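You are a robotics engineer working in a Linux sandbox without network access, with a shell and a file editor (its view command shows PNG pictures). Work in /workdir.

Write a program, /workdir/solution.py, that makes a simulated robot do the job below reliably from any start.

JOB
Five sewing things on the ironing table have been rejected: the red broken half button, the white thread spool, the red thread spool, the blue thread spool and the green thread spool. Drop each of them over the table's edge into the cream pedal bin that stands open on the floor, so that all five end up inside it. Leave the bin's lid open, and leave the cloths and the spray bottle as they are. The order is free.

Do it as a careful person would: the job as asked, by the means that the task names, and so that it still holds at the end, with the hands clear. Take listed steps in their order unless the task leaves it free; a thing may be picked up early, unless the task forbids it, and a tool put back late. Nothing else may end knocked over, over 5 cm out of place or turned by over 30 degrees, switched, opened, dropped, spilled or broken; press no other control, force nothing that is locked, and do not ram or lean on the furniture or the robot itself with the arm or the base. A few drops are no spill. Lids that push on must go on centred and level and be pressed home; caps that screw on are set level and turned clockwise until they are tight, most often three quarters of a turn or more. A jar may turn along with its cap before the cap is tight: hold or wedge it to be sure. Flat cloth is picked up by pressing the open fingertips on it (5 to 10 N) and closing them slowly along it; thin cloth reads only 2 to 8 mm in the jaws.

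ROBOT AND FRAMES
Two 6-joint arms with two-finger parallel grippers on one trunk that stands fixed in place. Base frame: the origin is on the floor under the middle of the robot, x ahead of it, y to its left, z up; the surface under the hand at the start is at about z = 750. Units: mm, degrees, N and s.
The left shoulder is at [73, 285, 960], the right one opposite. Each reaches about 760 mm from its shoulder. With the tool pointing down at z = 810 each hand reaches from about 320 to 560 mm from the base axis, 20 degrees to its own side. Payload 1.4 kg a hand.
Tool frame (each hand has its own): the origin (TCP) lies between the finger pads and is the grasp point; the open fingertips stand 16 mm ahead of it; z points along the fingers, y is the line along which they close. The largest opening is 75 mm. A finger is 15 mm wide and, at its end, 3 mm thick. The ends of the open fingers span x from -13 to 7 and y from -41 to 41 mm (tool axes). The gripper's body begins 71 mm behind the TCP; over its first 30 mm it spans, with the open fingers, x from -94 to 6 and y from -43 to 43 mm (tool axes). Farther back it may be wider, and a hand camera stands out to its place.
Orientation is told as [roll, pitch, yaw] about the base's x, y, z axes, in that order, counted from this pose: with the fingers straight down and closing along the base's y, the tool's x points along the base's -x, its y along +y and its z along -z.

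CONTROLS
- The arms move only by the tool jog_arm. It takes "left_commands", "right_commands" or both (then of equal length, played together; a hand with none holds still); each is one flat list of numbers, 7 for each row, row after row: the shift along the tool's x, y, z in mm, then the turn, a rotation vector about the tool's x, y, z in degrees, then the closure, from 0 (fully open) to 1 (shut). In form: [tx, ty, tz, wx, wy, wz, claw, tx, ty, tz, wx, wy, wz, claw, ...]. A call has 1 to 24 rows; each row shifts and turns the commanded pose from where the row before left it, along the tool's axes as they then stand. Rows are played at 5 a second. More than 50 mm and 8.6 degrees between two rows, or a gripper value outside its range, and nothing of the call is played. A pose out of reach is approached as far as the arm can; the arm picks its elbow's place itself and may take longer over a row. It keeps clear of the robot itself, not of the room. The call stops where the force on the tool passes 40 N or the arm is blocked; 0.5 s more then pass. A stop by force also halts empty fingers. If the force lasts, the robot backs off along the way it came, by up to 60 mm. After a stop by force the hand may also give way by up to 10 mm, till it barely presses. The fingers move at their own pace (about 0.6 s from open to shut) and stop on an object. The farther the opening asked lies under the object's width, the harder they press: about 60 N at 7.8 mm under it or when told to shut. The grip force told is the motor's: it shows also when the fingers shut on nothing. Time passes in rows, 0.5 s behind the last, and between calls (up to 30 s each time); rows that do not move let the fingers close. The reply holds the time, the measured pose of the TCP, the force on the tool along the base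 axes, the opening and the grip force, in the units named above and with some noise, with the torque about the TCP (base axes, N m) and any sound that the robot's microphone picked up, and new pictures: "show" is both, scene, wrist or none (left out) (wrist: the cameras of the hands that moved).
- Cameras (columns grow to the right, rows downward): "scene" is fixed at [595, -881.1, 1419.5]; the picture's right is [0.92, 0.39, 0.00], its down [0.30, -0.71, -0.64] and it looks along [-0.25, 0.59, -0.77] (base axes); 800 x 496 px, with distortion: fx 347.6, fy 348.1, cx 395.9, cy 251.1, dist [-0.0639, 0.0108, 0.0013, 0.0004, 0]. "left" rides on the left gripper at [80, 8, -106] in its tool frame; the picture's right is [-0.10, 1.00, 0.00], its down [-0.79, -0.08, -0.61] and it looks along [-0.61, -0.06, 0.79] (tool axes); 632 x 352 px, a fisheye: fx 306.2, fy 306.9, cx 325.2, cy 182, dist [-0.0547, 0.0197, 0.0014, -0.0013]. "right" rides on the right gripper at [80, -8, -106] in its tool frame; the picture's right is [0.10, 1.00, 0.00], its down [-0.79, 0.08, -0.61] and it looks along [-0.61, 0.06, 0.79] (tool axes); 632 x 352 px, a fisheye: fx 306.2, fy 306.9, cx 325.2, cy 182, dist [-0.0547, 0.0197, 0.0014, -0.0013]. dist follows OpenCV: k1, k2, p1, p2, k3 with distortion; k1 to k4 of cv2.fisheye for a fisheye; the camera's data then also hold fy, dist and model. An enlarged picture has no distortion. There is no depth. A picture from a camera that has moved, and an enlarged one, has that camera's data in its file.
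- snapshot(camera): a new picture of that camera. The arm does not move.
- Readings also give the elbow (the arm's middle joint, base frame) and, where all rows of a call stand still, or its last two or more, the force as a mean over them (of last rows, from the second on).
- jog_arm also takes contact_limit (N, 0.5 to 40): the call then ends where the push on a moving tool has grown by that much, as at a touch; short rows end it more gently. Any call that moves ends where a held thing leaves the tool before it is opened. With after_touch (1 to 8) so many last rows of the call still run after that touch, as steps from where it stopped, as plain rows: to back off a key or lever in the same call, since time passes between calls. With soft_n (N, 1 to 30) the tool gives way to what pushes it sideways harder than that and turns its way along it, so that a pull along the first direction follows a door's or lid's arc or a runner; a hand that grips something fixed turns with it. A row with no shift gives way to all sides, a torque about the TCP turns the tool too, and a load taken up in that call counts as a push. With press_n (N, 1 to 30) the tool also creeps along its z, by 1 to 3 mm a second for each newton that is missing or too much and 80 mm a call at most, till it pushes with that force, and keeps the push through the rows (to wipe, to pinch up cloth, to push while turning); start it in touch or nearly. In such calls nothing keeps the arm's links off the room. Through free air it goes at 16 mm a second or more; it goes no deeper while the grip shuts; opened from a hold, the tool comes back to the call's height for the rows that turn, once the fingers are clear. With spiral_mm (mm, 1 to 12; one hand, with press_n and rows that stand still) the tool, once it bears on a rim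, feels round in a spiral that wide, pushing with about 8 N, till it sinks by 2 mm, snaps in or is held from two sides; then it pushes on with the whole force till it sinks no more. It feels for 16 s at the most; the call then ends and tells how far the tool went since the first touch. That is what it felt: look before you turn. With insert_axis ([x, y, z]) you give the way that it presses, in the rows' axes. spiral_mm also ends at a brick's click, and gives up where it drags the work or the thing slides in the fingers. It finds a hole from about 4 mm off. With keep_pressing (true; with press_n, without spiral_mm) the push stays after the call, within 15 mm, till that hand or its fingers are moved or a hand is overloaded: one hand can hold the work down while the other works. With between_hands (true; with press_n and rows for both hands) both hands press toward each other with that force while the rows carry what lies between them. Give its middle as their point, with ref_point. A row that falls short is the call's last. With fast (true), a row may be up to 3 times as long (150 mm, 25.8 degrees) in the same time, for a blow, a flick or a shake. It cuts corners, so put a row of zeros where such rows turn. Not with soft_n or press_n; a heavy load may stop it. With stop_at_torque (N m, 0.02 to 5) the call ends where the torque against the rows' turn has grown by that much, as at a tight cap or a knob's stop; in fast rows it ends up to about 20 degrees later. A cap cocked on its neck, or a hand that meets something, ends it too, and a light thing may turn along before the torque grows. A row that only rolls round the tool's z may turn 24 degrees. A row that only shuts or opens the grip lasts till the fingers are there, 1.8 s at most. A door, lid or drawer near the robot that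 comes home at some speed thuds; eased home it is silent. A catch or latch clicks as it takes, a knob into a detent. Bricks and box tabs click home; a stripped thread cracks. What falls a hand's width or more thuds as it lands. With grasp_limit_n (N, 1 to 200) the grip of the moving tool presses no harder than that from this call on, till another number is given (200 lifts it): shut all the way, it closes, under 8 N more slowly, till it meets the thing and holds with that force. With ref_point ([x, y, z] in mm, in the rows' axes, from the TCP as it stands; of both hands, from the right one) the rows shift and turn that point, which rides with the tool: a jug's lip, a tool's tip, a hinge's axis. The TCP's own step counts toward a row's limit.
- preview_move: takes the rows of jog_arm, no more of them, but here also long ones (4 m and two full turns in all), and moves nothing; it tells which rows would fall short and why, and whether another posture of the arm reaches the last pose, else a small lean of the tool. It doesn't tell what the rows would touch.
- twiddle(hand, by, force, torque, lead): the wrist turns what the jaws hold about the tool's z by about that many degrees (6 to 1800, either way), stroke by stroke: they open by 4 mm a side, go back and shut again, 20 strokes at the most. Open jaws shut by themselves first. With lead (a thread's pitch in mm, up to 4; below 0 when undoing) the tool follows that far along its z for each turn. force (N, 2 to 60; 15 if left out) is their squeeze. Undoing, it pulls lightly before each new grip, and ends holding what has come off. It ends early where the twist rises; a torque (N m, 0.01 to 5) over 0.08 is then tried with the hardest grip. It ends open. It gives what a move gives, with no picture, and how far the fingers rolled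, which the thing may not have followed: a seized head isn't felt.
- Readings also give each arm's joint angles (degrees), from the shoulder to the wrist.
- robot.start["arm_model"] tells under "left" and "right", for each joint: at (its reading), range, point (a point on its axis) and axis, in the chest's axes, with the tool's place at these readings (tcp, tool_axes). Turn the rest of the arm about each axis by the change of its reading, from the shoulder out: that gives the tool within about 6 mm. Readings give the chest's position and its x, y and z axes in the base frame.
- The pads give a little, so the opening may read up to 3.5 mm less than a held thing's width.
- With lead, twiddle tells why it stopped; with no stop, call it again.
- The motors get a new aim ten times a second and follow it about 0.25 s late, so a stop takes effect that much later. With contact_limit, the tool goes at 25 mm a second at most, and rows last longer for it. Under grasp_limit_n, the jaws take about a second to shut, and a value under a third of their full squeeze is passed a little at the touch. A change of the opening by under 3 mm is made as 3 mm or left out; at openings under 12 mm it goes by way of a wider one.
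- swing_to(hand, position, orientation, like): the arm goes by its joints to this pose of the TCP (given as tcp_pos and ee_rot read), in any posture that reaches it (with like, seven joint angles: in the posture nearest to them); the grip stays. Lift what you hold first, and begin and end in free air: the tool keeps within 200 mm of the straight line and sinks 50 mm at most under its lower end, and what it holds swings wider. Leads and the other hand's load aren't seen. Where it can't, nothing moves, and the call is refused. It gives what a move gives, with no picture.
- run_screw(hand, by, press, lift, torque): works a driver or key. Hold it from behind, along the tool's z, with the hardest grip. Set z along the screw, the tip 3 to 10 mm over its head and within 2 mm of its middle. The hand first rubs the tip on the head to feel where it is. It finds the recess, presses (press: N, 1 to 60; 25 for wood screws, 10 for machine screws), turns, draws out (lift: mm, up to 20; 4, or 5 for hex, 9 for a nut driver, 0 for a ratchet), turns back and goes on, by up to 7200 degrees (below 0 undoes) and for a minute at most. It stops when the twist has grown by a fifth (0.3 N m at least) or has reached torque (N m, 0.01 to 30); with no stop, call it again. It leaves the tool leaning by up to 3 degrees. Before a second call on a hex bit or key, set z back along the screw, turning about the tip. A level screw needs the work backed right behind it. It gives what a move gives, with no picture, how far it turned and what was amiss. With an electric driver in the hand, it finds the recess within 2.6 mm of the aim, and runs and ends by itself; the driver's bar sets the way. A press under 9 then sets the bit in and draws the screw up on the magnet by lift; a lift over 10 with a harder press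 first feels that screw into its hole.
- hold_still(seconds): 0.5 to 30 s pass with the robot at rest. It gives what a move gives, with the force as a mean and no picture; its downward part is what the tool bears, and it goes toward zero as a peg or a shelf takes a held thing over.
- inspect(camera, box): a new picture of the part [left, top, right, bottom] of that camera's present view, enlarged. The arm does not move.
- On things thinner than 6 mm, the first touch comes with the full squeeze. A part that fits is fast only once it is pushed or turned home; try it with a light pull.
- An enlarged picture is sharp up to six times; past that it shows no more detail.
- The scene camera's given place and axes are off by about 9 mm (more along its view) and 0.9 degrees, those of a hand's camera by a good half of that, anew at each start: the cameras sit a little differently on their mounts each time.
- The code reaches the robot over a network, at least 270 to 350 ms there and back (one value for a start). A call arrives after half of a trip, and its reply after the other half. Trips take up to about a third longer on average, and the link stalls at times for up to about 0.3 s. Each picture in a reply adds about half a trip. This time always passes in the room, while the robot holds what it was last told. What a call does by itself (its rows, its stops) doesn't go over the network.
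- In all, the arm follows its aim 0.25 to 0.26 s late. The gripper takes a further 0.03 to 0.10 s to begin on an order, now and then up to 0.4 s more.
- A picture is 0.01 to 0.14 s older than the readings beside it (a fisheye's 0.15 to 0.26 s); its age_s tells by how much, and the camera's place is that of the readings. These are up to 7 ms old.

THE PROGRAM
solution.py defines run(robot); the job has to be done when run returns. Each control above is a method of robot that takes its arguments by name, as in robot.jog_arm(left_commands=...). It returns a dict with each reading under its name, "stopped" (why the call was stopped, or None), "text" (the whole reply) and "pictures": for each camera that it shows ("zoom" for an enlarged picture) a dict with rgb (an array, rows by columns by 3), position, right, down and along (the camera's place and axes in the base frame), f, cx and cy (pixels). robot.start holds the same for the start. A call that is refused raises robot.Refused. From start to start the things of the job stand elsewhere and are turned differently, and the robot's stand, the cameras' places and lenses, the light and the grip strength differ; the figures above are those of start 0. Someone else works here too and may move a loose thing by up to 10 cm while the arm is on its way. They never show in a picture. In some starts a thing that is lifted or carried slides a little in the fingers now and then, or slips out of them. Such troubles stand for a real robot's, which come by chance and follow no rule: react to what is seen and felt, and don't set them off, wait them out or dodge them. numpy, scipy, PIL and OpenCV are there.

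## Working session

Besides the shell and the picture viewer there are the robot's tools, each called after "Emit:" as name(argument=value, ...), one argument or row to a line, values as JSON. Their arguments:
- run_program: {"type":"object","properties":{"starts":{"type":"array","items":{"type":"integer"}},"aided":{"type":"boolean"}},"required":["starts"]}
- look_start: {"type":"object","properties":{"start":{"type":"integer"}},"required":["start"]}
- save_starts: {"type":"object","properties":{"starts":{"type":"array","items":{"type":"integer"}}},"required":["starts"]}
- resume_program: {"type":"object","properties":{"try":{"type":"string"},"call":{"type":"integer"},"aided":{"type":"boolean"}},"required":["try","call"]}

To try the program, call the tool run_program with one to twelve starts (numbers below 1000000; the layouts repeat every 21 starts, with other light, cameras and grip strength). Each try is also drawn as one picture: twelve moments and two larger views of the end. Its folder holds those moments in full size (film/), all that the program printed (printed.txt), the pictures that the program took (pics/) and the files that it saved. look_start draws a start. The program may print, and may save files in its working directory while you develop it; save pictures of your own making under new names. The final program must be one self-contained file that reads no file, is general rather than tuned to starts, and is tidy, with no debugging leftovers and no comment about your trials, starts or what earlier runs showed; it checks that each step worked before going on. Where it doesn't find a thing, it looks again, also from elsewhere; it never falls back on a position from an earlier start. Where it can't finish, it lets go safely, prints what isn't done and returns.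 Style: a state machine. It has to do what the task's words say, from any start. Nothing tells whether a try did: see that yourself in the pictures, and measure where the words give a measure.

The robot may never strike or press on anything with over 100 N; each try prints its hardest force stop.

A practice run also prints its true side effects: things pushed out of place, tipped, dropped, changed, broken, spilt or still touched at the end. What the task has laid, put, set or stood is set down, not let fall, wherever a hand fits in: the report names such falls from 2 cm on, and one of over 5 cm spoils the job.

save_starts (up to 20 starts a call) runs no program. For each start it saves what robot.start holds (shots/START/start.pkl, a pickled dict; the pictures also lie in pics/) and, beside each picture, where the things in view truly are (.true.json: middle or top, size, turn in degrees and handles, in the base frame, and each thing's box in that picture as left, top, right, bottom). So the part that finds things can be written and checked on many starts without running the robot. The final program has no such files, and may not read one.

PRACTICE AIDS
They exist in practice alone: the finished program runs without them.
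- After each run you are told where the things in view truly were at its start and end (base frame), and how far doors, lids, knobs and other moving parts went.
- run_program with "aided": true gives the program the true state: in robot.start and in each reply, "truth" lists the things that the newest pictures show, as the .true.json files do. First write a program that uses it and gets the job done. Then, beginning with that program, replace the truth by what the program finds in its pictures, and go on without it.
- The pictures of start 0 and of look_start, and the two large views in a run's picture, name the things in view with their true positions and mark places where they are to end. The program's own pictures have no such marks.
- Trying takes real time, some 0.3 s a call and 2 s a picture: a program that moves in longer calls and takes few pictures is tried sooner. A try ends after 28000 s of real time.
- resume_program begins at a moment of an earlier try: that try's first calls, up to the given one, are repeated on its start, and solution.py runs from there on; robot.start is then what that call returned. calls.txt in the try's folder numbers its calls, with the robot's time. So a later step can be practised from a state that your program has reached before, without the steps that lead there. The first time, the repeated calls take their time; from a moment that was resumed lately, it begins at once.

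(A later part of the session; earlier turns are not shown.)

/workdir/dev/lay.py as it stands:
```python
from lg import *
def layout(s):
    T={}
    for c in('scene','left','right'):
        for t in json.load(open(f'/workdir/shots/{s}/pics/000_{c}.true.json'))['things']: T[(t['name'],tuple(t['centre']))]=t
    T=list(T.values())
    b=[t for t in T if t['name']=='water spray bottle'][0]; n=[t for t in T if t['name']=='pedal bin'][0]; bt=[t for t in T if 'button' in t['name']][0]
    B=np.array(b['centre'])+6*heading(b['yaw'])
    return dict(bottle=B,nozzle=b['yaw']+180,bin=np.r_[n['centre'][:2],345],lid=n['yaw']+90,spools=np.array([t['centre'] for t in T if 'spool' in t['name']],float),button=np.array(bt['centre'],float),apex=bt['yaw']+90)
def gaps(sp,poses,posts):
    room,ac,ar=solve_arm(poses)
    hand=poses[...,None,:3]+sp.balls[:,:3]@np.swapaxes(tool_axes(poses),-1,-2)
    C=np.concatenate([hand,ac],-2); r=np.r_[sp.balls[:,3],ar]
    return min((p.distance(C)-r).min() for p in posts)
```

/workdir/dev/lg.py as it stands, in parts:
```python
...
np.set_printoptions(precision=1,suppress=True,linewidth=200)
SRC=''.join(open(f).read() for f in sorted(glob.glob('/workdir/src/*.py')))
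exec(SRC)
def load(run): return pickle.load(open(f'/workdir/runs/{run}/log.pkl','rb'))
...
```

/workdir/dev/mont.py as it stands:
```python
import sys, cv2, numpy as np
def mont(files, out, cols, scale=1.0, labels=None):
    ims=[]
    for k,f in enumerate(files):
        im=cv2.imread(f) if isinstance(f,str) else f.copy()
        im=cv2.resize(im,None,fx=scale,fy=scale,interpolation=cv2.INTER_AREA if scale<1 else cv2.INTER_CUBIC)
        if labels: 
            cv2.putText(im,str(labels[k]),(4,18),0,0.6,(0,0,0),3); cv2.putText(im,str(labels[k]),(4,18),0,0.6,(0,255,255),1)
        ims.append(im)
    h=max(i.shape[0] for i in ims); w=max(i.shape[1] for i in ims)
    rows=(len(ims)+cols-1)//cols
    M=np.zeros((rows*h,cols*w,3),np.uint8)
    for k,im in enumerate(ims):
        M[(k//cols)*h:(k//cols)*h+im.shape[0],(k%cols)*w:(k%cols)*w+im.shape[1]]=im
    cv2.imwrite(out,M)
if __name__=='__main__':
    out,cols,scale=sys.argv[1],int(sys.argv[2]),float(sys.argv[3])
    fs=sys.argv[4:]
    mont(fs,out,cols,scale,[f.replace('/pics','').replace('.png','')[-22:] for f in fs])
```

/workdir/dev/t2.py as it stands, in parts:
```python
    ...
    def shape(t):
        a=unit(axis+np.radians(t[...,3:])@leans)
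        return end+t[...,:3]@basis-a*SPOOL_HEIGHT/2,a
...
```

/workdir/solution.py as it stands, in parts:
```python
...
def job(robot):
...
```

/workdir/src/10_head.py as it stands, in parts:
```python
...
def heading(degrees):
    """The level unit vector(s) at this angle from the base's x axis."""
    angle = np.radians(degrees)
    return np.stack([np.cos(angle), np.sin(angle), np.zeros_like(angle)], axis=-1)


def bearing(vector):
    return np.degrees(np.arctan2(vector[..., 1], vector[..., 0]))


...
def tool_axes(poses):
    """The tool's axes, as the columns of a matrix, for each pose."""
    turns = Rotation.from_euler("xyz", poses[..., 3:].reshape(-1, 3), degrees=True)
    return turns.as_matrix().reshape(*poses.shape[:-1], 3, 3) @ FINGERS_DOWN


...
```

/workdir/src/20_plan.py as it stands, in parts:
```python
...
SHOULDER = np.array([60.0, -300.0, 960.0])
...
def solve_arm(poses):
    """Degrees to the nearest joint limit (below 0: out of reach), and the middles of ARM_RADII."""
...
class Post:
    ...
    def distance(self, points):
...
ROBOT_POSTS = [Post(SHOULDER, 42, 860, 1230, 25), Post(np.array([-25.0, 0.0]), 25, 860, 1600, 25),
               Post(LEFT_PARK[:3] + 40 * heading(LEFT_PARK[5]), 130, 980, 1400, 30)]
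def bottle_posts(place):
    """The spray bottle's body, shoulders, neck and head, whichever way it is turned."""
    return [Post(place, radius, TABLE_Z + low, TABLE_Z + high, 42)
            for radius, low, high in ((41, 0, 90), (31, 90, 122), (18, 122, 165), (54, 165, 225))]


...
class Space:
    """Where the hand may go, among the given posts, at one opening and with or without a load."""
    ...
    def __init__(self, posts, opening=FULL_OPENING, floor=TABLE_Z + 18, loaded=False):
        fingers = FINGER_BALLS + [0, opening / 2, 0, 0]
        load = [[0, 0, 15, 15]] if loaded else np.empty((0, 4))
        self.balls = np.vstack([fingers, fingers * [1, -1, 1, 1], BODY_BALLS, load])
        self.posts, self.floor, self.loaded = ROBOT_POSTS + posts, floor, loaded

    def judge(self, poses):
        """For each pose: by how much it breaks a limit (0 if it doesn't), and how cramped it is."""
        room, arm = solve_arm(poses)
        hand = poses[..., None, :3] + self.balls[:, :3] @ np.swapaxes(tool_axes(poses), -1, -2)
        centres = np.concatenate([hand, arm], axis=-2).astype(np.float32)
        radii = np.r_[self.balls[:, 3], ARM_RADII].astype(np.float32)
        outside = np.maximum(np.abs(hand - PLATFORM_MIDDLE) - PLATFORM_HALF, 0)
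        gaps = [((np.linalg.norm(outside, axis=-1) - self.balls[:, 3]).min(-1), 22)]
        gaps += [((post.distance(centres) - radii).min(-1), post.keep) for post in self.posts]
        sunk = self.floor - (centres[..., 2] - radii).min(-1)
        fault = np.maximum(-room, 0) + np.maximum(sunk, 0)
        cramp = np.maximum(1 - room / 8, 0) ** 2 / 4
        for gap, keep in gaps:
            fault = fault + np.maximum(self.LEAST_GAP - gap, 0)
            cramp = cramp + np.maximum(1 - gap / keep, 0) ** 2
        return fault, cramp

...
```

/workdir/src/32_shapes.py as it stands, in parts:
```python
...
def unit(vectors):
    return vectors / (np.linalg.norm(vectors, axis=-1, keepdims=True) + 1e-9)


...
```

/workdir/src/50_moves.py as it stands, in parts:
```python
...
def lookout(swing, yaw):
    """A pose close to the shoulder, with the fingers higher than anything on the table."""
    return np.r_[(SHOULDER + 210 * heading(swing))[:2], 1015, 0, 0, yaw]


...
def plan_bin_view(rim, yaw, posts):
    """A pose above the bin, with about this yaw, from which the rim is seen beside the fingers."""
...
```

```bash
cd /workdir/dev; cat > u3.py <<'E'
from lay import *
np.set_printoptions(precision=2)
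sp=Space([])
P=np.array(LOOKOUTS+MORE_LOOKOUTS+[lookout(-20,-20)])
print(sp.judge(P),solve_arm(P)[0])
for z,r in((1015,210),(1015,230),(1015,250),(1005,210),(1005,240),(1030,240)):
    p=np.r_[(SHOULDER+r*heading(-20))[:2],z,0,0,-20]; print(z,r,solve_arm(p)[0],sp.judge(p))
T=layout(14); bp=bottle_posts(T['bottle']); sw=bearing(T['bottle']-SHOULDER); a=lookout(sw,sw); b=plan_bin_view(T['bin'],bearing(T['bottle']-T['bin'])-145,bp)
print(Space(bp).judge(np.linspace(a,b,12)))
E
python u3.py
```

```text
(array([64.54, 64.99, 64.5 , 64.51, 64.85, 65.65, 64.74, 64.74, 64.74, 64.5 ]), array([12.1 , 12.23, 12.09, 12.09, 12.19, 12.42, 12.15, 12.15, 12.15, 12.09])) [2.55 2.45 2.56 2.56 2.48 2.3  2.51 2.51 2.51 2.56]
1015 210 2.558490180859792 (np.float64(64.5029296875), np.float64(12.088074378244333))
1015 230 2.6678201973559936 (np.float64(64.0252685546875), np.float64(11.951618243570213))
1015 250 2.4278086353125303 (np.float64(56.214378356933594), np.float64(9.909268379986612))
1005 210 4.827044900814741 (np.float64(64.57080078125), np.float64(12.030531950069124))
1005 240 4.888277411956693 (np.float64(64.3021240234375), np.float64(11.954714603744879))
1030 240 -0.8875831457391854 (np.float64(64.81094206297551), np.float64(12.121069425173056))
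(array([64.5 , 64.  , 58.97, 38.07, 24.01, 19.15, 13.23,  7.31,  0.  ,  0.  ,  0.  ,  0.  ]), array([12.09, 11.86, 10.52,  6.34,  3.58,  2.33,  1.55,  1.22,  0.59,  0.11,  0.  ,  0.  ]))
```

```bash
cd /workdir/dev; python - <<'E'
s=open('/workdir/src/20_plan.py').read()
s=s.replace("self.posts, self.floor, self.loaded = ROBOT_POSTS + posts, floor, loaded","self.posts, self.floor, self.loaded = posts, floor, loaded")
s=s.replace("""        gaps += [((post.distance(centres) - radii).min(-1), post.keep) for post in self.posts]
""","""        gaps += [((post.distance(hand) - self.balls[:, 3]).min(-1), post.keep) for post in ROBOT_POSTS]
        gaps += [((post.distance(centres) - radii).min(-1), post.keep) for post in self.posts]
""")
s=s.replace("hand = poses[..., None, :3] + self.balls[:, :3] @ np.swapaxes(tool_axes(poses), -1, -2)","hand = np.float32(poses[..., None, :3] + self.balls[:, :3] @ np.swapaxes(tool_axes(poses), -1, -2))")
open('/workdir/src/20_plan.py','w').write(s)
E
python u3.py | head -1; (python u2.py 0 > /tmp/o0 2>&1 &) ; python u2.py 1 > /tmp/o1 2>&1; sleep 25; cat /tmp/o0 /tmp/o1 | sed 's/\[.*shaft/shaft/'
```

```text
(array([0., 0., 0., 0., 0., 0., 0., 0., 0., 0.]), array([0.12, 0.12, 0.12, 0.12, 0.12, 0.13, 0.12, 0.12, 0.12, 0.12])) [2.55 2.45 2.56 2.56 2.48 2.3  2.51 2.51 2.51 2.56]
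0 view 5/41 shaft [-5,5,0,-5,-50] f0 lid 72 tab 76 room 7 in 2/74 
      [0,-19,33] g54 2/44 5/42 | [0,-5,38] g86 2/48 5/40 | [0,0,43] g92 2/52 5/41 | [0,0,18] g121 5/41 5/41 | [0,0,-34] g138 2/32 5/41 19s
2 view 5/41 shaft [-13,5,3,-7,-96] f0 lid 69 tab 87 room 7 in 2/87 
      [0,0,35] g150 2/65 5/41 | [0,-2,-26] g24 2/28 5/42 | [-1,1,22] g31 2/31 5/41 | [-1,5,28] g41 5/41 5/41 | [0,0,-47] g128 2/44 5/42 18s
4 view 5/40 shaft [-22,-6,3,-24,-49] f0 lid 68 tab 53 room 11 in 2/49 
      [0,0,27] g30 2/62 5/41 | [0,-5,17] g77 2/45 5/41 | [0,-15,-61] g24 2/42 5/41 | [-7,7,28] g37 5/41 5/40 | [0,-5,-40] g153 2/49 5/41 18s
6 view 5/40 shaft [0,10,0,-8,-48] f0 lid 69 tab 98 room 7 in 2/98 
      [-1,-7,68] g24 2/65 5/41 | [1,-9,-22] g24 2/53 5/41 | [0,-17,17] g96 2/49 5/41 | [0,0,2] g43 5/42 5/41 | [0,0,10] g236 2/66 5/42 17s
8 view 5/41 shaft [-9,0,-1,-7,11] f0 lid 69 tab 54 room 7 in 2/51 
      [0,-8,22] g103 2/28 5/41 | [-4,4,10] g19 2/39 5/41 | [0,0,93] g24 2/43 5/41 | [0,0,13] g66 5/40 5/40 | [0,0,87] g94 2/39 5/42 17s
10 view 5/40 shaft [-4,4,0,-4,-53] f0 lid 72 tab 90 room 7 in 2/89 
      [0,-8,30] g111 2/40 5/41 | [0,0,45] g39 2/54 5/41 | [0,0,41] g80 2/50 5/42 | [0,0,11] g57 5/42 5/40 | [0,0,58] g207 2/51 5/42 17s
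12 view 5/41 shaft [-8,5,0,-8,-50] f0 lid 69 tab 114 room 7 in 2/100 
      [0,-1,37] g51 2/42 5/40 | [0,0,43] g38 2/46 5/39 | [0,0,27] g107 2/36 5/41 | [-2,2,1] g41 5/41 5/39 | [0,0,128] g277 2/47 5/41 18s
14 view 5/41 shaft [-25,-20,4,-42,8] f0 lid 69 tab 48 room 6 in 5/48 
      [0,0,21] g109 2/54 5/41 | [0,6,1] g24 2/42 5/40 | [0,0,5] g53 2/34 5/41 | [0,-48,-62] g40 2/65 5/41 | [0,0,-68] g98 2/37 5/41 18s
16 view 5/41 shaft [-11,-1,1,1,-91] f0 lid 69 tab 125 room 8 in 2/107 
      [0,-17,29] g64 2/42 5/41 | [0,-2,-6] g24 2/27 5/40 | [0,-2,17] g79 5/41 5/41 | [0,0,15] g48 5/41 5/40 | [0,0,18] g150 2/43 5/42 20s
18 view 5/41 shaft [4,5,0,-2,-50] f0 lid 69 tab 61 room 7 in 2/61 
      [0,-13,31] g62 2/40 5/40 | [0,-1,35] g81 2/45 5/40 | [0,0,30] g28 2/44 5/41 | [0,0,21] g101 2/31 5/40 | [0,0,32] g213 2/49 5/41 15s
20 view 5/40 shaft [1,11,0,-9,-52] f0 lid 69 tab 102 room 7 in 2/102 
      [0,-5,30] g76 2/40 5/42 | [0,0,12] g24 2/45 5/41 | [0,0,30] g52 2/43 5/41 | [0,0,15] g76 5/41 5/40 | [0,0,24] g110 2/27 5/41 17s
1 view 2/28 shaft [-8,7,1,1,-155] f0 lid 69 tab 121 room 7 in 2/111 
      [0,-30,25] g23 2/63 5/41 | [0,0,35] g37 2/65 5/42 | [0,-5,24] g135 2/56 5/41 | [-2,1,5] g41 5/41 5/41 | [0,0,-48] g138 2/40 5/41 16s
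3 view 5/39 shaft [-11,-3,2,2,-84] f0 lid 69 tab 55 room 10 in 2/57 
      [0,0,42] g55 2/34 5/41 | [0,0,46] g52 2/40 5/43 | [0,-3,25] g95 5/41 5/41 | [0,0,22] g41 5/40 5/42 | [0,0,101] g173 2/44 5/40 21s
5 view 5/41 shaft [-4,6,-1,-4,19] f0 lid 70 tab 59 room 7 in 2/57 
      [0,-8,26] g96 2/35 5/41 | [0,0,35] g76 2/46 5/42 | [0,0,11] g78 5/41 5/39 | [-1,0,15] g41 5/40 5/41 | [0,0,112] g238 2/51 5/40 20s
7 view 5/41 shaft [5,10,-7,-5,46] f0 lid 67 tab 54 room 6 in 5/54 
      [0,0,30] g53 2/61 5/41 | [0,0,8] g28 2/37 5/41 | [-1,-2,65] g24 2/38 5/41 | [0,-43,-56] g36 2/65 5/41 | [0,0,45] g264 2/66 5/41 18s
9 view 5/41 shaft [-8,10,-1,-7,-42] f0 lid 66 tab 52 room 10 in 2/48 
      [0,3,44] g24 2/48 5/41 | [0,0,24] g26 2/36 5/38 | [0,0,15] g133 5/40 5/42 | [-17,12,85] g14 5/40 5/38 | [0,0,49] g178 2/45 5/41 19s
11 view 5/41 shaft [3,-9,0,1,-82] f0 lid 69 tab 54 room 7 in 2/56 
      [0,8,51] g23 2/38 5/41 | [0,0,19] g57 2/28 5/41 | [-4,1,12] g22 5/37 5/41 | [-1,5,43] g41 5/40 5/39 | [0,8,27] g189 2/42 5/41 19s
13 view 5/41 shaft [-4,5,0,-3,-45] f0 lid 72 tab 93 room 7 in 2/89 
      [0,-12,37] g92 2/54 5/42 | [0,1,30] g24 2/31 5/40 | [0,-1,43] g24 2/38 5/42 | [0,0,12] g46 5/41 5/41 | [0,0,1] g160 2/42 5/42 18s
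15 view 5/41 shaft [-9,7,0,-13,-56] f0 lid 69 tab 127 room 7 in 2/99 
      [0,0,71] g24 2/68 5/41 | [0,0,19] g86 2/48 5/41 | [0,0,19] g65 2/53 5/41 | [-3,9,37] g40 5/41 5/41 | [0,0,4] g66 2/37 5/41 17s
17 view 5/40 shaft [-16,2,4,-7,-80] f0 lid 68 tab 78 room 9 in 2/78 
      [0,-27,27] g58 2/34 5/42 | [0,-7,35] g86 2/45 5/41 | [0,0,34] g81 2/46 5/41 | [0,0,9] g55 5/41 5/40 | [0,-8,38] g220 2/54 5/40 17s
19 view 2/41 shaft [-32,-20,4,-35,0] f0 lid 93 tab 49 room 1 in 2/46 
      [0,-11,63] g34 2/150 5/41 | [0,-23,55] g67 2/124 5/41 | [0,-2,20] g24 2/62 5/42 | [0,-12,38] g50 2/37 5/41 | [0,-26,77] g172 2/133 5/41 13s
```

```bash
cd /workdir/dev; cat > hooks.py <<'E'


import pickle, time, traceback
np.set_printoptions(precision=1, suppress=True, linewidth=190)
LOG=[]
def note(*a): LOG.append(' '.join(str(x) for x in a))
class Rec:
    def __init__(s, robot):
        s.r=robot; s.start=robot.start; s.Refused=robot.Refused; s.log=[('start',{},robot.start)]; s.tag=''; s.t=0
    def __getattr__(s, name):
        f=getattr(s.r,name)
        def g(**k):
            r=f(**k); s.log.append((s.tag,dict(k,call=name),r))
            if 'right_tcp_pos' in r:
                s.t=r['time']
                extra={a:b for a,b in r.items() if not a.startswith(('left','right_','chest','right joints')) and a not in('text','time','truth','pictures','stopped')}
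                note(f'   #{len(s.log)-1} t={r["time"]}',np.r_[r['right_tcp_pos'],r['right_ee_rot']],'F',r['right_force'],'w',r['right_grip_width'],r['stopped'] or '',extra or '')
            else: note(f'   #{len(s.log)-1}',name)
            return r
        return g
def _wrap(name):
    f=getattr(Job,name)
    def g(self):
        self.robot.tag=name; note('STATE',name); return f(self)
    g.__name__=name; setattr(Job,name,g)
for _n in 'make_room survey inspect_bin search approach close_in grip carry lower release recover put_back finish'.split(): _wrap(_n)
def _spy(name,fmt):
    f=globals()[name]
    def g(*a,**k):
        r=f(*a,**k); note('  >',name,fmt(r,*a)); return r
    globals()[name]=g
_S=lambda s:f'{s.place} t{s.turn:.0f} s{s.score:.2f}'
_spy('find_spools',lambda r,*a:[_S(s) for s in r]); _spy('find_rim',lambda r,*a:(_S(r[0]),round(float(r[1]),2))); _spy('find_bottle',lambda r,*a:f'{r[0]} {r[1]:.2f}')
_spy('find_mount',lambda r,*a:r); _spy('find_table_edge',lambda r,*a:f'{r[0]} {r[1]:.0f} {r[2]:.2f}'); _spy('plan_grasp',lambda r,*a:r); _spy('plan_shaft',lambda r,*a:f'{r[0][0]} {r[1]}')
_spy('hinge_votes',lambda r,*a:f'{HINGES[r.argmax()]} {r.max():.2f}'); _spy('button_guesses',lambda r,*a:str(r).replace('\n',''))
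_fit=fit
def fit(view,shape,guess,reach):
    r=_fit(view,shape,guess,reach)
    if reach>3: note('  > fit',shape.outline.__name__,guess,'->',_S(r))
    return r
_print=print
def print(*a): note('PRINT',*a); ('is in the bin.' in a[0]) or _print(*a)
#EXTRA
def run(robot):
    robot=Rec(robot); job=Job(robot)
    try: job.run()
    except Exception: _print(traceback.format_exc()[-900:])
    finally:
        _print('t',robot.t,'calls',len(robot.log))
        open('log.txt','w').write('\n'.join(LOG)); pickle.dump(robot.log,open('log.pkl','wb'))
E
cat > build.py <<'E'
import glob,sys
s=''.join(open(f).read() for f in sorted(glob.glob('/workdir/src/*.py')))
if 'final' not in sys.argv:
    extra=''.join(open(f).read() for f in sys.argv[1:])
    s+=open('/workdir/dev/hooks.py').read().replace('#EXTRA',extra)
compile(s,'s','exec'); open('/workdir/solution.py','w').write(s); print(len(s.splitlines()),'lines')
E
python build.py; df -h /workdir | tail -1
```

```text
1266 lines
/dev/vda        252G  2.6G   79G   4% /
```

Emit:
run_program(
  starts=[0,9],
  aided=true,
)

```text
start 0: the program ran to its end; ended at 388 s after 220 calls; force stops 0; side effects: none; picture: runs/008_start0/film.png
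truly, at the start (base frame, mm): thread spool middle [414.0, -182.0, 771.0], turned 175.0 degrees; pedal bin middle [293.0, -581.0, 172.0], turned 116.0 degrees; thread spool middle [518.0, 2.0, 771.0], turned -89.0 degrees; thread spool middle [430.0, -14.0, 771.0], turned -165.0 degrees; thread spool middle [291.0, -81.0, 771.0], turned 99.0 degrees; broken half button middle [440.0, -132.0, 752.0], turned -34.0 degrees; water spray bottle trigger middle [411.0, -432.0, 930.0], turned to -0.0 degrees (shut 0.0, open 20.0); water spray bottle middle [389.0, -410.0, 862.0], turned 135.0 degrees; yellow duster middle [470.0, -328.0, 753.0], its own corners [[473.0, -227.0, 753.0], [374.0, -322.0, 754.0], [465.0, -425.0, 753.0], [565.0, -330.0, 755.0]], 100% lying open; blue tray cloth middle [560.0, -438.0, 752.0], its own corners [[579.0, -324.0, 751.0], [571.0, -332.0, 752.0], [578.0, -333.0, 753.0], [583.0, -337.0, 753.0]], 26% lying open; handkerchief middle [672.0, -213.0, 751.0], its own corners [[676.0, -33.0, 751.0], [502.0, -194.0, 752.0], [664.0, -375.0, 752.0], [838.0, -214.0, 751.0]], 100% lying open
truly, at the end (base frame, mm): thread spool middle [330.0, -652.0, 45.0], turned -24.0 degrees; pedal bin middle [293.0, -581.0, 172.0], turned 116.0 degrees; thread spool middle [518.0, 2.0, 771.0], turned -89.0 degrees; thread spool middle [430.0, -14.0, 771.0], turned -165.0 degrees; thread spool middle [291.0, -81.0, 771.0], turned 99.0 degrees; broken half button middle [282.0, -592.0, 26.0], turned -51.0 degrees; water spray bottle trigger middle [411.0, -432.0, 930.0], turned to -0.0 degrees (shut 0.0, open 20.0); water spray bottle middle [389.0, -410.0, 862.0], turned 135.0 degrees; yellow duster middle [470.0, -328.0, 753.0], its own corners [[473.0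, -227.0, 753.0], [374.0, -322.0, 754.0], [465.0, -425.0, 753.0], [565.0, -330.0, 755.0]], 100% lying open; blue tray cloth middle [560.0, -438.0, 752.0], its own corners [[579.0, -324.0, 751.0], [571.0, -332.0, 752.0], [578.0, -333.0, 753.0], [583.0, -337.0, 753.0]], 26% lying open
truly, parts that move: water spray bottle trigger turns from 0 (shut) to 20 (open) degrees: -0 at the start, -0 to -0 on the way, -0 at the end; pedal bin lid turns from 0 (shut) to 94 (open) degrees: 94 at the start, 94 to 94 on the way, 94 at the end; pedal turns from 0 (shut) to 6 (open) degrees: -0 at the start, -0 to -0 on the way, -0 at the end
approach: no room for the hand
approach: no room for the hand
approach: no room for the hand
approach: the thing is not where it was seen
approach: no room for the hand
approach: no room for the hand
approach: no room for the hand
approach: no room for the hand
approach: no room for the hand
approach: the thing is not where it was seen
approach: no room for the hand
approach: no room for the hand
approach: the thing is not where it was seen
approach: no room for the hand
approach: no room for the hand
Not in the bin: red thread spool, blue thread spool, green thread spool
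t 387.9 calls 221

start 9: the program ran to its end; ended at 480 s after 264 calls; force stops 0; side effects: none; picture: runs/008_start9/film.png
truly, at the start (base frame, mm): thread spool middle [276.0, -393.0, 771.0], turned 129.0 degrees; pedal bin middle [260.0, -590.0, 172.0], turned 148.0 degrees; thread spool middle [421.0, -203.0, 771.0], turned -161.0 degrees; thread spool middle [299.0, -192.0, 771.0], turned 52.0 degrees; thread spool middle [232.0, -136.0, 771.0], turned 81.0 degrees; broken half button middle [265.0, -162.0, 752.0], turned 49.0 degrees; water spray bottle trigger middle [375.0, -467.0, 930.0], turned to -0.0 degrees (shut 0.0, open 20.0); water spray bottle middle [354.0, -445.0, 862.0], turned 135.0 degrees; yellow duster middle [434.0, -363.0, 753.0], its own corners [[438.0, -263.0, 753.0], [339.0, -358.0, 754.0], [430.0, -460.0, 753.0], [529.0, -365.0, 755.0]], 100% lying open; blue tray cloth middle [525.0, -474.0, 752.0], its own corners [[544.0, -359.0, 751.0], [535.0, -368.0, 752.0], [542.0, -368.0, 753.0], [548.0, -372.0, 753.0]], 26% lying open; handkerchief middle [637.0, -248.0, 751.0], its own corners [[640.0, -68.0, 751.0], [466.0, -229.0, 752.0], [628.0, -411.0, 752.0], [803.0, -249.0, 751.0]], 100% lying open
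truly, at the end (base frame, mm): thread spool middle [288.0, -518.0, 38.0], turned -119.0 degrees; pedal bin middle [260.0, -590.0, 172.0], turned 148.0 degrees; thread spool middle [288.0, -664.0, 38.0], turned -117.0 degrees; thread spool middle [331.0, -661.0, 45.0], turned 110.0 degrees; thread spool middle [264.0, -607.0, 38.0], turned -8.0 degrees; broken half button middle [235.0, -602.0, 26.0], turned -164.0 degrees; water spray bottle trigger middle [375.0, -467.0, 930.0], turned to -0.0 degrees (shut 0.0, open 20.0); water spray bottle middle [354.0, -445.0, 862.0], turned 135.0 degrees; yellow duster middle [434.0, -363.0, 753.0], its own corners [[438.0, -263.0, 753.0], [339.0, -358.0, 754.0], [430.0, -460.0, 753.0], [529.0, -365.0, 755.0]], 100% lying open; blue tray cloth middle [525.0, -474.0, 752.0], its own corners [[544.0, -359.0, 751.0], [535.0, -368.0, 752.0], [542.0, -368.0, 753.0], [548.0, -372.0, 753.0]], 26% lying open
truly, parts that move: water spray bottle trigger turns from 0 (shut) to 20 (open) degrees: -0 at the start, -0 to -0 on the way, -0 at the end; pedal bin lid turns from 0 (shut) to 94 (open) degrees: 94 at the start, 94 to 94 on the way, 94 at the end; pedal turns from 0 (shut) to 6 (open) degrees: -0 at the start, -0 to -0 on the way, -0 at the end
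approach: the thing is not where it was seen
approach: the thing is not where it was seen
approach: the thing is not where it was seen
close_in: the fingers could not be lined up with the red half button
All five things are in the bin.
t 479.6 calls 265
```

```bash
cd /workdir; wc -l src/*; sed -n 1,75p runs/008_start0/log.txt | cut -c1-210
```

```text
   92 src/10_head.py
  166 src/20_plan.py
   90 src/30_view.py
   55 src/32_shapes.py
   78 src/34_fit.py
  154 src/36_find.py
   98 src/40_hand.py
  135 src/50_moves.py
  348 src/60_job.py
 1216 total
STATE make_room
   #1 t=3.7 [ 302.4 -326.3  980.3    0.3   -0.2    0.6] F [0.5, -0.1, 0.3] w 74.9  
   #2 t=5.1 [ 301.6 -325.9 1004.2    0.3   -0.2    0.7] F [0.2, 0.2, -1.1] w 74.9  
STATE survey
   #3 t=7.9 [ 208.2 -153.  1014.6    0.1    0.1   50. ] F [-1.1, -3.2, -2.9] w 74.9  
   #4 snapshot
   #5 t=10.8 [ 261.2 -246.4 1013.7   -0.1    0.4   15.6] F [0.1, 0.7, -1.8] w 74.9  
   #6 snapshot
   #7 t=13.3 [ 255.6 -370.8 1014.7   -0.5    0.2   15. ] F [-3.8, 1.7, -1.9] w 74.9  
   #8 snapshot
   #9 t=17.1 [ 208.6 -446.6 1013.9   -0.1    0.2  -54.5] F [-1.3, 2.5, -2.5] w 74.9  
   #10 snapshot
  > find_mount [-5.3 -5.1 12.5]
  > fit rim_outline [794. 146. 345.] -> [816.  160.1 347.5] t0 s0.08
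  > find_rim ('[816.  160.1 347.5] t0 s0.08', 0.16)
  > fit rim_outline [ 344. -610.  345.] -> [ 317.4 -603.1  367.1] t1 s0.44
  > find_rim ('[ 317.4 -603.1  367.1] t1 s0.44', 0.56)
  > fit rim_outline [ 770. -856.  345.] -> [ 813.5 -885.6  337. ] t-1 s0.24
  > find_rim ('[ 813.5 -885.6  337. ] t-1 s0.24', 0.58)
  > fit rim_outline [ 272. -622.  345.] -> [ 264.5 -616.6  375.7] t-0 s0.82
  > find_rim ('[ 264.5 -616.6  375.7] t-0 s0.82', 0.95)
  > find_bottle [ 387. -384.  908.] 0.41
  > find_bottle [ 393. -414.  908.] 0.56
  > find_bottle [ 366. -405.  908.] 0.40
  > find_bottle [ 366. -414.  908.] 0.71
   #11 t=20.6 [ 255.5 -372.  1015.     0.1    0.   -21.1] F [-3.3, -0.1, -2.1] w 74.9  
   #12 snapshot
  > find_bottle [ 378. -414.  908.] 0.68
STATE inspect_bin
   #13 t=27.6 [ 264.4 -616.9  836.3    0.2   14.5  -83.5] F [1.3, -2.5, 0.4] w 74.9  
   #14 snapshot
  > fit rim_outline [ 254. -616.  345.] -> [ 260.9 -610.1  344. ] t-1 s0.74
  > find_rim ('[ 260.9 -610.1  344. ] t-1 s0.74', 0.96)
  > hinge_votes 208 0.57
  > find_table_edge [ 372.3 -447.2  750. ] 56 0.26
   #15 t=31.2 [ 259.7 -610.1  831.4    0.3   15.8  -31.3] F [5.0, -5.9, -1.4] w 74.9  
   #16 snapshot
  > fit rim_outline [ 266. -616.  345.] -> [ 268.1 -611.3  346.4] t1 s0.78
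  > find_rim ('[ 268.1 -611.3  346.4] t1 s0.78', 0.97)
  > hinge_votes 212 0.56
  > find_table_edge [ 374.8 -482.4  750. ] 50 0.46
STATE search
   #17 t=37.9 [ 255.9 -370.1 1014.5    0.     0.   -19.7] F [-5.2, 0.9, -4.8] w 74.9  
   #18 snapshot
  > find_bottle [ 378. -414.  908.] 0.68
  > find_spools ['[ 405.2 -197.9  784.4] t-1 s0.49', '[284.8 -91.7 768.5] t-0 s0.44', '[421.4 -25.4 768.7] t-1 s0.43', '[505.3 -12.3 772.5] t-1 s0.43']
STATE approach
PRINT approach: no room for the hand
STATE recover
   #19 t=40.1 [ 255.9 -370.3 1014.6    0.    -0.1  -19.7] F [-2.0, 1.7, -2.3] w 56.2  
STATE search
   #20 t=41.8 [ 256.  -370.4 1014.6    0.    -0.1  -19.8] F [-1.9, 0.1, -3.2] w 74.9  
   #21 snapshot
  > find_bottle [ 378. -414.  908.] 0.68
  > find_spools ['[ 404.8 -198.5  785.1] t1 s0.49', '[284.7 -92.8 769.4] t0 s0.45', '[421.5 -26.  768.8] t-1 s0.43', '[503.6 -14.3 774.2] t-0 s0.43']
STATE approach
PRINT approach: no room for the hand
STATE recover
   #22 t=44.1 [ 256.  -370.4 1014.7    0.    -0.1  -19.8] F [-2.1, 0.3, -2.4] w 56.2  
STATE search
   #23 t=45.7 [ 256.1 -370.5 1014.8    0.    -0.1  -19.8] F [-3.0, -0.3, -2.9] w 74.9  
   #24 snapshot
  > find_bottle [ 378. -414.  908.] 0.67
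  > find_spools ['[ 406.1 -197.6  783.2] t0 s0.47', '[284.8 -92.6 769. ] t-1 s0.44', '[423.1 -24.1 766.7] t-1 s0.44', '[505.5 -12.9 772.6] t-1 s0.42']
STATE approach
PRINT approach: no room for the hand
STATE recover
   #25 t=47.9 [ 256.3 -370.6 1014.8    0.    -0.2  -19.8] F [-1.8, 0.6, -1.2] w 56.2  
STATE search
   #26 t=49.5 [ 256.8 -370.9 1014.9   -0.1    0.1  -19.7] F [-1.6, -0.5, -0.8] w 74.9  
   #27 snapshot
  > find_bottle [ 381. -414.  908.] 0.68
  > find_spools ['[ 405.2 -198.5  785. ] t-0 s0.47', '[284.6 -92.9 769.3] t1 s0.45', '[504.  -13.9 774.1] t-0 s0.44', '[421.7 -25.3 768.6] t-1 s0.43']
STATE approach
  > plan_grasp [ 0.   0.  16.4]
```

```bash
cd /workdir; for r in 008_start0 008_start9; do grep -B9 'PRINT approach: the thing' runs/$r/log.txt | grep -v -e snapshot -e STATE -e find_bottle | cut -c1-200; echo; done; grep -B48 'PRINT close_in' runs/008_start9/log.txt | grep -v snapshot| cut -c1-150
```

```text
  > find_spools ['[421.2 -24.3 767.2] t0 s0.44', '[284.3 -91.5 767.5] t1 s0.44', '[501.6 -15.2 774.9] t0 s0.44']
  > plan_grasp [  0.  -49.5   6.7]
   #58 t=112.5 [399.1 -30.5 846.4   0.1 -49.    6.3] F [-4.0, -5.2, 1.4] w 56.2  
  > find_spools []
  > fit standing_outline [501.6 -15.2 774.9] -> [509.8 -13.4 764.2] t0 s0.28
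PRINT approach: the thing is not where it was seen
--
  > find_spools ['[284.6 -93.1 769.3] t-1 s0.45', '[504.  -14.5 774.3] t-1 s0.43', '[422.2 -25.7 768.2] t0 s0.43']
  > plan_grasp [ -0.  -49.5  10.4]
   #78 t=143.4 [405.8 -35.2 848.7   0.7 -49.6   9.8] F [0.3, -0.3, 2.2] w 55.8  
  > find_spools []
  > fit standing_outline [504.  -14.5 774.3] -> [505.  -15.  765.6] t-0 s0.25
PRINT approach: the thing is not where it was seen
--
  > find_spools ['[285.1 -91.3 767.5] t0 s0.44', '[422.5 -24.4 767.3] t-1 s0.43', '[502.6 -15.7 775.6] t-0 s0.42']
  > plan_grasp [ -0.  -49.5   5.2]
   #89 t=161.4 [400.9 -27.8 848.    0.5 -49.1   4.4] F [-2.4, -3.9, 1.8] w 55.8  
  > find_spools []
  > fit standing_outline [502.6 -15.7 775.6] -> [514.  -14.4 762.5] t-0 s0.27
PRINT approach: the thing is not where it was seen

  > find_spools ['[ 283.1 -405.6  805.8] t-0 s0.63']
  > plan_grasp [ -1.2  46.1 108.2]
   #77 t=160.0 [ 283.7 -308.5  920.    -3.    19.9   25.9] F [-1.7, -0.4, 0.6] w 56.0  
   #78 t=163.9 [ 249.9 -318.8  883.8   -0.7   46.   108.1] F [0.7, 1.0, -0.8] w 56.0  
  > find_spools ['[ 271.5 -375.4  793.9] t0 s0.56']
  > fit standing_outline [ 283.1 -405.6  805.8] -> [ 260.7 -405.6  791.7] t-1 s0.13
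PRINT approach: the thing is not where it was seen
--
  > find_spools ['[ 283.2 -405.7  805.5] t-0 s0.64', '[ 239.1 -149.7  781.9] t-1 s0.32']
  > plan_grasp [ 0.3  6.1 40. ]
   #83 t=175.6 [ 249.  -142.8  901.2    0.5    6.1   39.8] F [-4.3, -3.6, -0.4] w 56.0  
  > find_spools ['[ 231.7 -119.5  793.6] t0 s0.52']
  > fit standing_outline [ 239.1 -149.7  781.9] -> [ 219.4 -142.2  756.8] t0 s0.38
PRINT approach: the thing is not where it was seen
--
  > find_spools ['[ 282.  -405.5  807.9] t-1 s0.64']
  > plan_grasp [ -7.4  45.3 102. ]
   #88 t=187.2 [ 243.3 -321.5  889.4   -6.3   43.9   98.8] F [0.8, 3.3, -0.7] w 56.2  
  > find_spools ['[ 272.7 -376.1  793. ] t0 s0.59']
  > fit standing_outline [ 282.  -405.5  807.9] -> [ 261.3 -408.2  800.1] t0 s0.22
PRINT approach: the thing is not where it was seen

   #177 t=345.3 [ 263.8 -146.3  765.4    0.    -0.4   51.5] F [-1.1, -0.6, 5.9] w 35.5  
   #178 t=346.7 [ 263.4 -146.   765.    -0.1   -0.5   51.5] F [-1.9, -1.7, 7.1] w 35.5  
   #180 inspect
  > fit button_outline [ 265.2 -150.4  754.1] -> [ 264.6 -150.3  753.1] t141 s0.61
   #181 t=349.4 [ 263.2 -146.4  765.5    0.    -0.2   51.5] F [0.5, -0.5, 4.3] w 35.8  
   #182 t=350.9 [ 263.  -146.6  765.9    0.    -0.2   51.5] F [3.1, 1.8, 1.5] w 35.8  
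   #183 t=352.3 [ 262.1 -146.9  766.3    0.1    0.    51.5] F [2.2, 2.0, -0.8] w 35.8  
   #184 t=353.7 [ 257.5 -150.8  766.5    0.3    1.1   51.6] F [0.4, 0.6, -1.8] w 35.8  
   #185 t=355.2 [ 256.7 -151.8  767.5    0.3    1.4   51.6] F [0.4, 0.3, -2.1] w 35.8  
   #186 t=356.6 [ 262.7 -148.3  768.7    0.1    0.4   51.4] F [-1.6, -0.8, -1.9] w 35.8  
   #187 t=358.0 [ 263.2 -146.9  768.8    0.     0.2   51.5] F [0.1, -0.9, -0.8] w 35.8  
   #188 t=359.5 [ 263.9 -146.1  768.6    0.    -0.1   51.5] F [0.3, -0.6, -2.7] w 35.8  
   #189 t=360.9 [ 265.4 -145.6  768.1   -0.1   -0.4   51.4] F [-1.1, -1.2, 1.9] w 35.8  
   #190 t=362.4 [ 265.8 -144.8  765.9   -0.1   -0.5   51.5] F [-1.7, -1.6, 3.0] w 35.8  
   #191 t=363.8 [ 265.9 -144.7  765.7   -0.1   -0.6   51.5] F [-2.5, -1.7, 4.9] w 35.8  
   #192 t=365.2 [ 266.1 -144.7  765.4   -0.1   -0.6   51.5] F [-1.6, -1.4, 6.2] w 35.8  
   #194 inspect
  > fit button_outline [ 264.6 -150.3  753.1] -> [ 264.7 -150.7  753.6] t141 s0.63
   #195 t=367.8 [ 264.7 -144.8  765.6   -0.1   -0.7   51.6] F [0.4, -1.3, 4.7] w 35.5  
   #196 t=369.3 [ 264.6 -145.1  765.9   -0.2   -0.8   51.5] F [0.2, 0.7, 2.4] w 35.5  
   #197 t=370.7 [ 255.9 -152.1  766.3    0.2    1.    51.6] F [0.0, -1.1, -1.3] w 35.8  
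   #198 t=372.2 [ 257.5 -152.   768.8    0.3    1.2   51.4] F [-0.6, -0.1, -1.1] w 35.8  
   #199 t=373.6 [ 264.1 -146.6  771.4    0.     0.2   51.5] F [-0.7, -1.4, -0.1] w 35.8  
   #200 t=375.1 [ 264.7 -145.9  771.1    0.     0.    51.5] F [1.9, 0.5, 0.1] w 35.8  
   #201 t=376.5 [ 265.5 -145.4  769.1   -0.1   -0.6   51.4] F [0.6, 0.4, 0.9] w 35.8  
   #202 t=378.0 [ 265.9 -145.4  768.6   -0.2   -0.7   51.4] F [-0.6, -0.5, 2.6] w 35.8  
   #203 t=379.5 [ 265.6 -145.2  765.9   -0.2   -0.7   51.5] F [-0.5, 0.4, 2.5] w 35.8  
   #204 t=381.0 [ 265.8 -145.2  765.7   -0.2   -0.7   51.4] F [0.3, 0.2, 3.3] w 35.8  
   #205 t=382.5 [ 265.7 -144.9  765.4   -0.2   -0.7   51.5] F [-0.7, -0.4, 4.0] w 35.5  
   #207 inspect
  > fit button_outline [ 264.7 -150.7  753.6] -> [ 264.8 -150.1  752.8] t141 s0.61
   #208 t=385.1 [ 265.4 -145.7  765.8   -0.1   -0.6   51.4] F [2.4, 1.2, 2.8] w 35.8  
   #209 t=386.6 [ 264.  -144.7  766.2   -0.1   -0.5   51.6] F [4.3, 1.6, 1.2] w 35.5  
   #210 t=388.0 [ 263.2 -145.7  766.2   -0.2   -0.9   51.6] F [4.3, 2.9, -0.8] w 35.8  
   #211 t=389.5 [ 255.3 -152.5  767.4    0.3    1.3   51.6] F [-0.6, -1.7, 0.3] w 35.8  
   #212 t=391.0 [ 258.7 -149.9  769.     0.2    0.9   51.6] F [-3.6, -2.7, 1.7] w 35.8  
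   #213 t=392.4 [ 262.1 -147.4  770.6    0.1    0.4   51.5] F [-0.8, -0.1, -0.1] w 35.8  
   #214 t=393.9 [ 263.3 -147.   769.4    0.     0.2   51.5] F [0.1, 0.0, 0.9] w 35.8  
   #215 t=395.4 [ 263.5 -147.1  767.4    0.     0.2   51.4] F [-0.7, -0.3, 2.5] w 35.8  
   #216 t=396.8 [ 263.5 -147.   765.5    0.     0.2   51.4] F [-0.5, -0.7, 2.8] w 35.8  
   #217 t=398.2 [ 263.3 -146.3  765.4    0.     0.2   51.5] F [-0.5, 0.0, 3.9] w 35.8  
   #218 t=399.7 [ 263.8 -146.5  765.     0.     0.1   51.5] F [-1.8, -2.1, 6.2] w 35.8  
   #220 inspect
  > fit button_outline [ 264.8 -150.1  752.8] -> [ 264.7 -150.8  753.4] t141 s0.62
PRINT close_in: the fingers could not be lined up with the red half button
```

```bash
cd /workdir/dev; cat > jl.py <<'E'
from lg import *
def model(start):
    m=start['arm_model']['right']; J=m['joints'] if 'joints' in m else m
    return m
def chain(run):
    L=load(run); m=L[0][2]['arm_model']['right']; J=[v for v in (m['joints'] if 'joints' in m else m.values()) if isinstance(v,dict) and 'axis' in v]
    C=np.array(L[0][2]['chest position'])
    def fk(q):
        R=np.eye(3); t=np.zeros(3); cols=[]
        for j,a in zip(J,q):
            ax=R@np.array(j['axis'],float); p=R@np.array(j['point'],float)+t; r=Rotation.from_rotvec(unit(ax)*np.radians(a-j['at'])).as_matrix(); R=r@R; t=r@(t-p)+p; cols.append((ax,p))
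        tcp=R@np.array(m['tcp'])+t
        return tcp+C,np.array([np.r_[np.cross(a,tcp-p)*np.pi/180,a] for a,p in cols]).T
    s=L[0][2]; pose=np.r_[s['right_tcp_pos'],s['right_ee_rot']]; P=pose[:3].copy(); A=tool_axes(pose); out=[]
    for i,(tag,k,r) in enumerate(L):
        for row in np.reshape(k.get('right_commands',[]),(-1,7)): P=P+A@row[:3]; A=A@Rotation.from_rotvec(row[3:6],degrees=True).as_matrix()
        if 'right_tcp_pos' in r:
            pose=np.r_[r['right_tcp_pos'],r['right_ee_rot']]; q=np.array(r['right_joint angles']); _,Jm=fk(q); use=[0,1,3,4,5,6]
            e=np.r_[P-pose[:3],Rotation.from_matrix(A@tool_axes(pose).T).as_rotvec(degrees=True)]
            out.append((i,tag,P.copy(),e,q[use],np.linalg.solve(Jm[:,use],e),np.linalg.norm(Jm[:3,use],axis=0)))
    return out
if __name__=='__main__':
    np.set_printoptions(precision=2)
    for i,tag,P,e,q,dq,arm in chain(sys.argv[1]):
        if int(sys.argv[2])<=i<=int(sys.argv[3]): print(i,'aim',P.round(1),'e',e[:3].round(1),'q',q.round(1),'dq',dq)
    print(arm)
    O=chain(sys.argv[1]); D=np.array([o[5] for o in O if o[1] in('approach','search','carry','lower','survey')]); print(np.percentile(D,[2,25,50,75,98],axis=0))
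E
python jl.py 008_start9 163 193
```

```text
Traceback (most recent call last):
  File "/workdir/dev/jl.py", line 24, in <module>
    for i,tag,P,e,q,dq,arm in chain(sys.argv[1]):
                              ~~~~~^^^^^^^^^^^^^
  File "/workdir/dev/jl.py", line 20, in chain
    out.append((i,tag,P.copy(),e,q[use],np.linalg.solve(Jm[:,use],e),np.linalg.norm(Jm[:3,use],axis=0)))
                                                        ~~^^^^^^^
IndexError: too many indices for array: array is 1-dimensional, but 2 were indexed
```

```bash
cd /workdir/dev; python -c "
from lg import *
print(load('008_start9')[0][2]['arm_model']['right'])"
```

```text
{'at': [-11.96, 5.89, 0.0, 100.22, 73.33, 89.61, -12.44], 'range': [[-148.0, 173.0], [-88.0, 118.0], [0.0, 0.0], [2.0, 175.0], [-88.0, 88.0], [2.0, 178.0], [-118.0, 118.0]], 'point': [[60.0, -300.0, -40.9], [79.6, -304.1, 0.0], [79.6, -304.1, 0.0], [106.1, -309.7, 262.6], [352.6, -362.0, 252.3], [392.0, -370.3, 178.7], [353.7, -362.0, 143.0]], 'axis': [[0.0, 0.0, 1.0], [0.2073, 0.9783, 0.0], [0.0, 0.0, 0.0], [0.2073, 0.9783, 0.0], [0.2073, 0.9783, 0.0], [-0.9782, 0.2072, -0.0098], [0.011, 0.0047, -0.9999]], 'slides': [False, False, False, False, False, False, False], 'tcp': [311.2, -361.7, 11.5], 'tool_axes': [[-0.9999, -0.0083, -0.011], [-0.0084, 1.0, 0.0046], [0.011, 0.0047, -0.9999]]}
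```

```bash
cd /workdir/dev; sed -i "s/J=\[v for v in (m.*$/J=[dict(at=a,point=p,axis=x) for a,p,x in zip(m['at'],m['point'],m['axis'])]/" jl.py; python jl.py 008_start9 163 193
```

```text
163 aim [ 257.3 -143.6  771.4] e [-7.3  2.8 -4.4] q [ 39.1  24.4 126.5  29.7  90.1 -12.5] dq [ 2.35  0.12  1.33 -1.39  1.01 -1.04]
164 aim [ 258.6 -142.7  773. ] e [-5.8  3.6 -3.5] q [ 39.1  24.4 126.3  30.   90.1 -12.5] dq [ 2.27 -0.15  1.34 -1.6   1.   -1.08]
165 aim [ 260.1 -141.9  774.1] e [-5.6  3.9 -3. ] q [ 39.   24.2 126.3  29.8  90.1 -12.5] dq [ 2.28 -0.13  1.19 -1.4   0.96 -1.14]
168 aim [ 256.8 -143.7  767.1] e [-8.7  1.7 -7.1] q [ 39.2  24.2 127.   28.4  90.1 -12.4] dq [ 2.29  0.25  2.02 -2.3   0.92 -1.06]
169 aim [ 254.3 -145.4  763.8] e [-10.1   0.7  -8.1] q [ 39.1  24.2 127.8  27.5  90.1 -12.4] dq [ 2.28  0.48  2.1  -2.23  0.86 -1.03]
170 aim [ 252.7 -146.6  762.4] e [-9.2  1.5 -7.3] q [ 39.2  24.2 128.5  26.9  90.1 -12.4] dq [ 2.27  0.63  1.64 -1.84  0.78 -1.01]
171 aim [ 253.2 -146.1  762.7] e [-8.6  2.3 -7.1] q [ 39.1  24.2 128.5  26.9  90.1 -12.4] dq [ 2.34  0.84  1.25 -1.52  0.82 -1.  ]
172 aim [ 253.7 -145.5  763. ] e [-9.3  1.2 -7.5] q [ 39.2  24.5 127.9  27.4  90.1 -12.3] dq [ 2.24  0.77  1.52 -1.65  0.78 -1.02]
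173 aim [ 253.2 -146.1  762.7] e [-9.4  1.1 -7.6] q [ 39.2  24.5 128.   27.3  90.  -12.4] dq [ 2.21  0.86  1.44 -1.55  0.76 -1.11]
174 aim [ 253.2 -146.1  760.2] e [-9.6  1.  -9.4] q [ 39.1  24.6 128.1  27.1  89.9 -12.4] dq [ 2.29  1.21  1.5  -1.9   0.88 -1.03]
175 aim [ 253.2 -146.1  757.7] e [-10.    1.1  -9.3] q [ 39.1  25.1 128.1  26.5  90.  -12.4] dq [ 2.36  1.17  1.55 -1.9   0.88 -1.06]
176 aim [ 253.2 -146.1  755.2] e [-10.4   0.5 -10.6] q [ 39.1  25.3 128.1  26.2  90.  -12.4] dq [ 2.31  1.39  1.67 -2.14  0.9  -1.01]
177 aim [ 253.2 -146.1  752.7] e [-10.6   0.2 -12.7] q [ 39.1  25.4 128.1  26.   90.  -12.4] dq [ 2.29  1.72  1.85 -2.65  0.9  -1.04]
178 aim [ 253.2 -146.1  750.2] e [-10.2  -0.1 -14.8] q [ 39.2  25.5 128.1  26.   90.  -12.3] dq [ 2.16  2.22  1.76 -2.95  0.83 -1.16]
181 aim [ 251.6 -147.6  754.3] e [-11.6  -1.2 -11.2] q [ 39.1  25.5 128.   26.3  90.  -12.3] dq [ 2.21  1.45  1.87 -2.08  0.88 -1.14]
182 aim [ 250.5 -148.4  757.1] e [-12.5  -1.8  -8.8] q [ 39.1  25.4 128.   26.4  90.  -12.3] dq [ 2.24  0.9   1.95 -1.52  0.91 -1.12]
183 aim [ 249.5 -149.1  759.7] e [-12.6  -2.2  -6.6] q [ 39.2  25.3 128.   26.7  89.9 -12.3] dq [ 2.25  0.38  2.05 -1.21  0.98 -1.13]
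184 aim [ 249.3 -149.5  761.9] e [-8.2  1.3 -4.6] q [ 39.3  25.2 128.4  27.5  89.9 -12.3] dq [ 2.27 -0.    1.69 -1.6   0.98 -1.01]
185 aim [ 252.7 -146.8  764. ] e [-4.   5.  -3.5] q [ 39.2  25.1 128.4  28.   90.  -12.4] dq [ 2.28 -0.03  1.09 -1.84  0.93 -0.96]
186 aim [ 256.8 -143.3  765.3] e [-5.9  5.  -3.4] q [ 39.   25.1 127.6  27.7  90.  -12.4] dq [ 2.48 -0.05  1.19 -1.61  0.93 -0.92]
187 aim [ 256.8 -143.3  762.8] e [-6.4  3.6 -6. ] q [ 39.1  25.1 127.5  27.6  90.  -12.4] dq [ 2.28  0.39  1.4  -2.05  0.88 -1.03]
188 aim [ 256.8 -143.3  760.3] e [-7.1  2.8 -8.3] q [ 39.1  25.1 127.5  27.2  90.  -12.4] dq [ 2.27  0.87  1.47 -2.31  0.95 -1.04]
189 aim [ 256.8 -143.3  757.8] e [ -8.6   2.3 -10.3] q [ 39.   25.2 127.6  26.8  90.  -12.4] dq [ 2.37  1.25  1.62 -2.52  0.92 -1.04]
190 aim [ 256.8 -143.3  755.3] e [ -9.    1.5 -10.6] q [ 39.1  25.6 127.6  26.3  90.  -12.4] dq [ 2.3   1.27  1.71 -2.54  0.94 -1.02]
191 aim [ 256.8 -143.3  752.8] e [ -9.1   1.4 -12.9] q [ 39.1  25.7 127.6  26.2  90.  -12.4] dq [ 2.31  1.75  1.74 -2.94  0.97 -1.01]
192 aim [ 256.8 -143.3  750.3] e [ -9.3   1.4 -15.1] q [ 39.1  25.7 127.6  26.1  90.  -12.4] dq [ 2.33  2.12  1.88 -3.45  0.96 -0.99]
[3.6  3.4  5.04 4.26 2.91 0.77]
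[[-0.4  -1.05 -3.03 -2.99 -0.43 -1.85]
 [-0.02  0.11 -0.58 -1.05 -0.   -0.59]
 [ 1.84  0.4  -0.03 -0.25  0.22 -0.29]
 [ 2.64  0.88  0.8   0.1   0.62  0.07]
 [ 3.05  1.74  2.49  1.28  1.81  0.68]]
```

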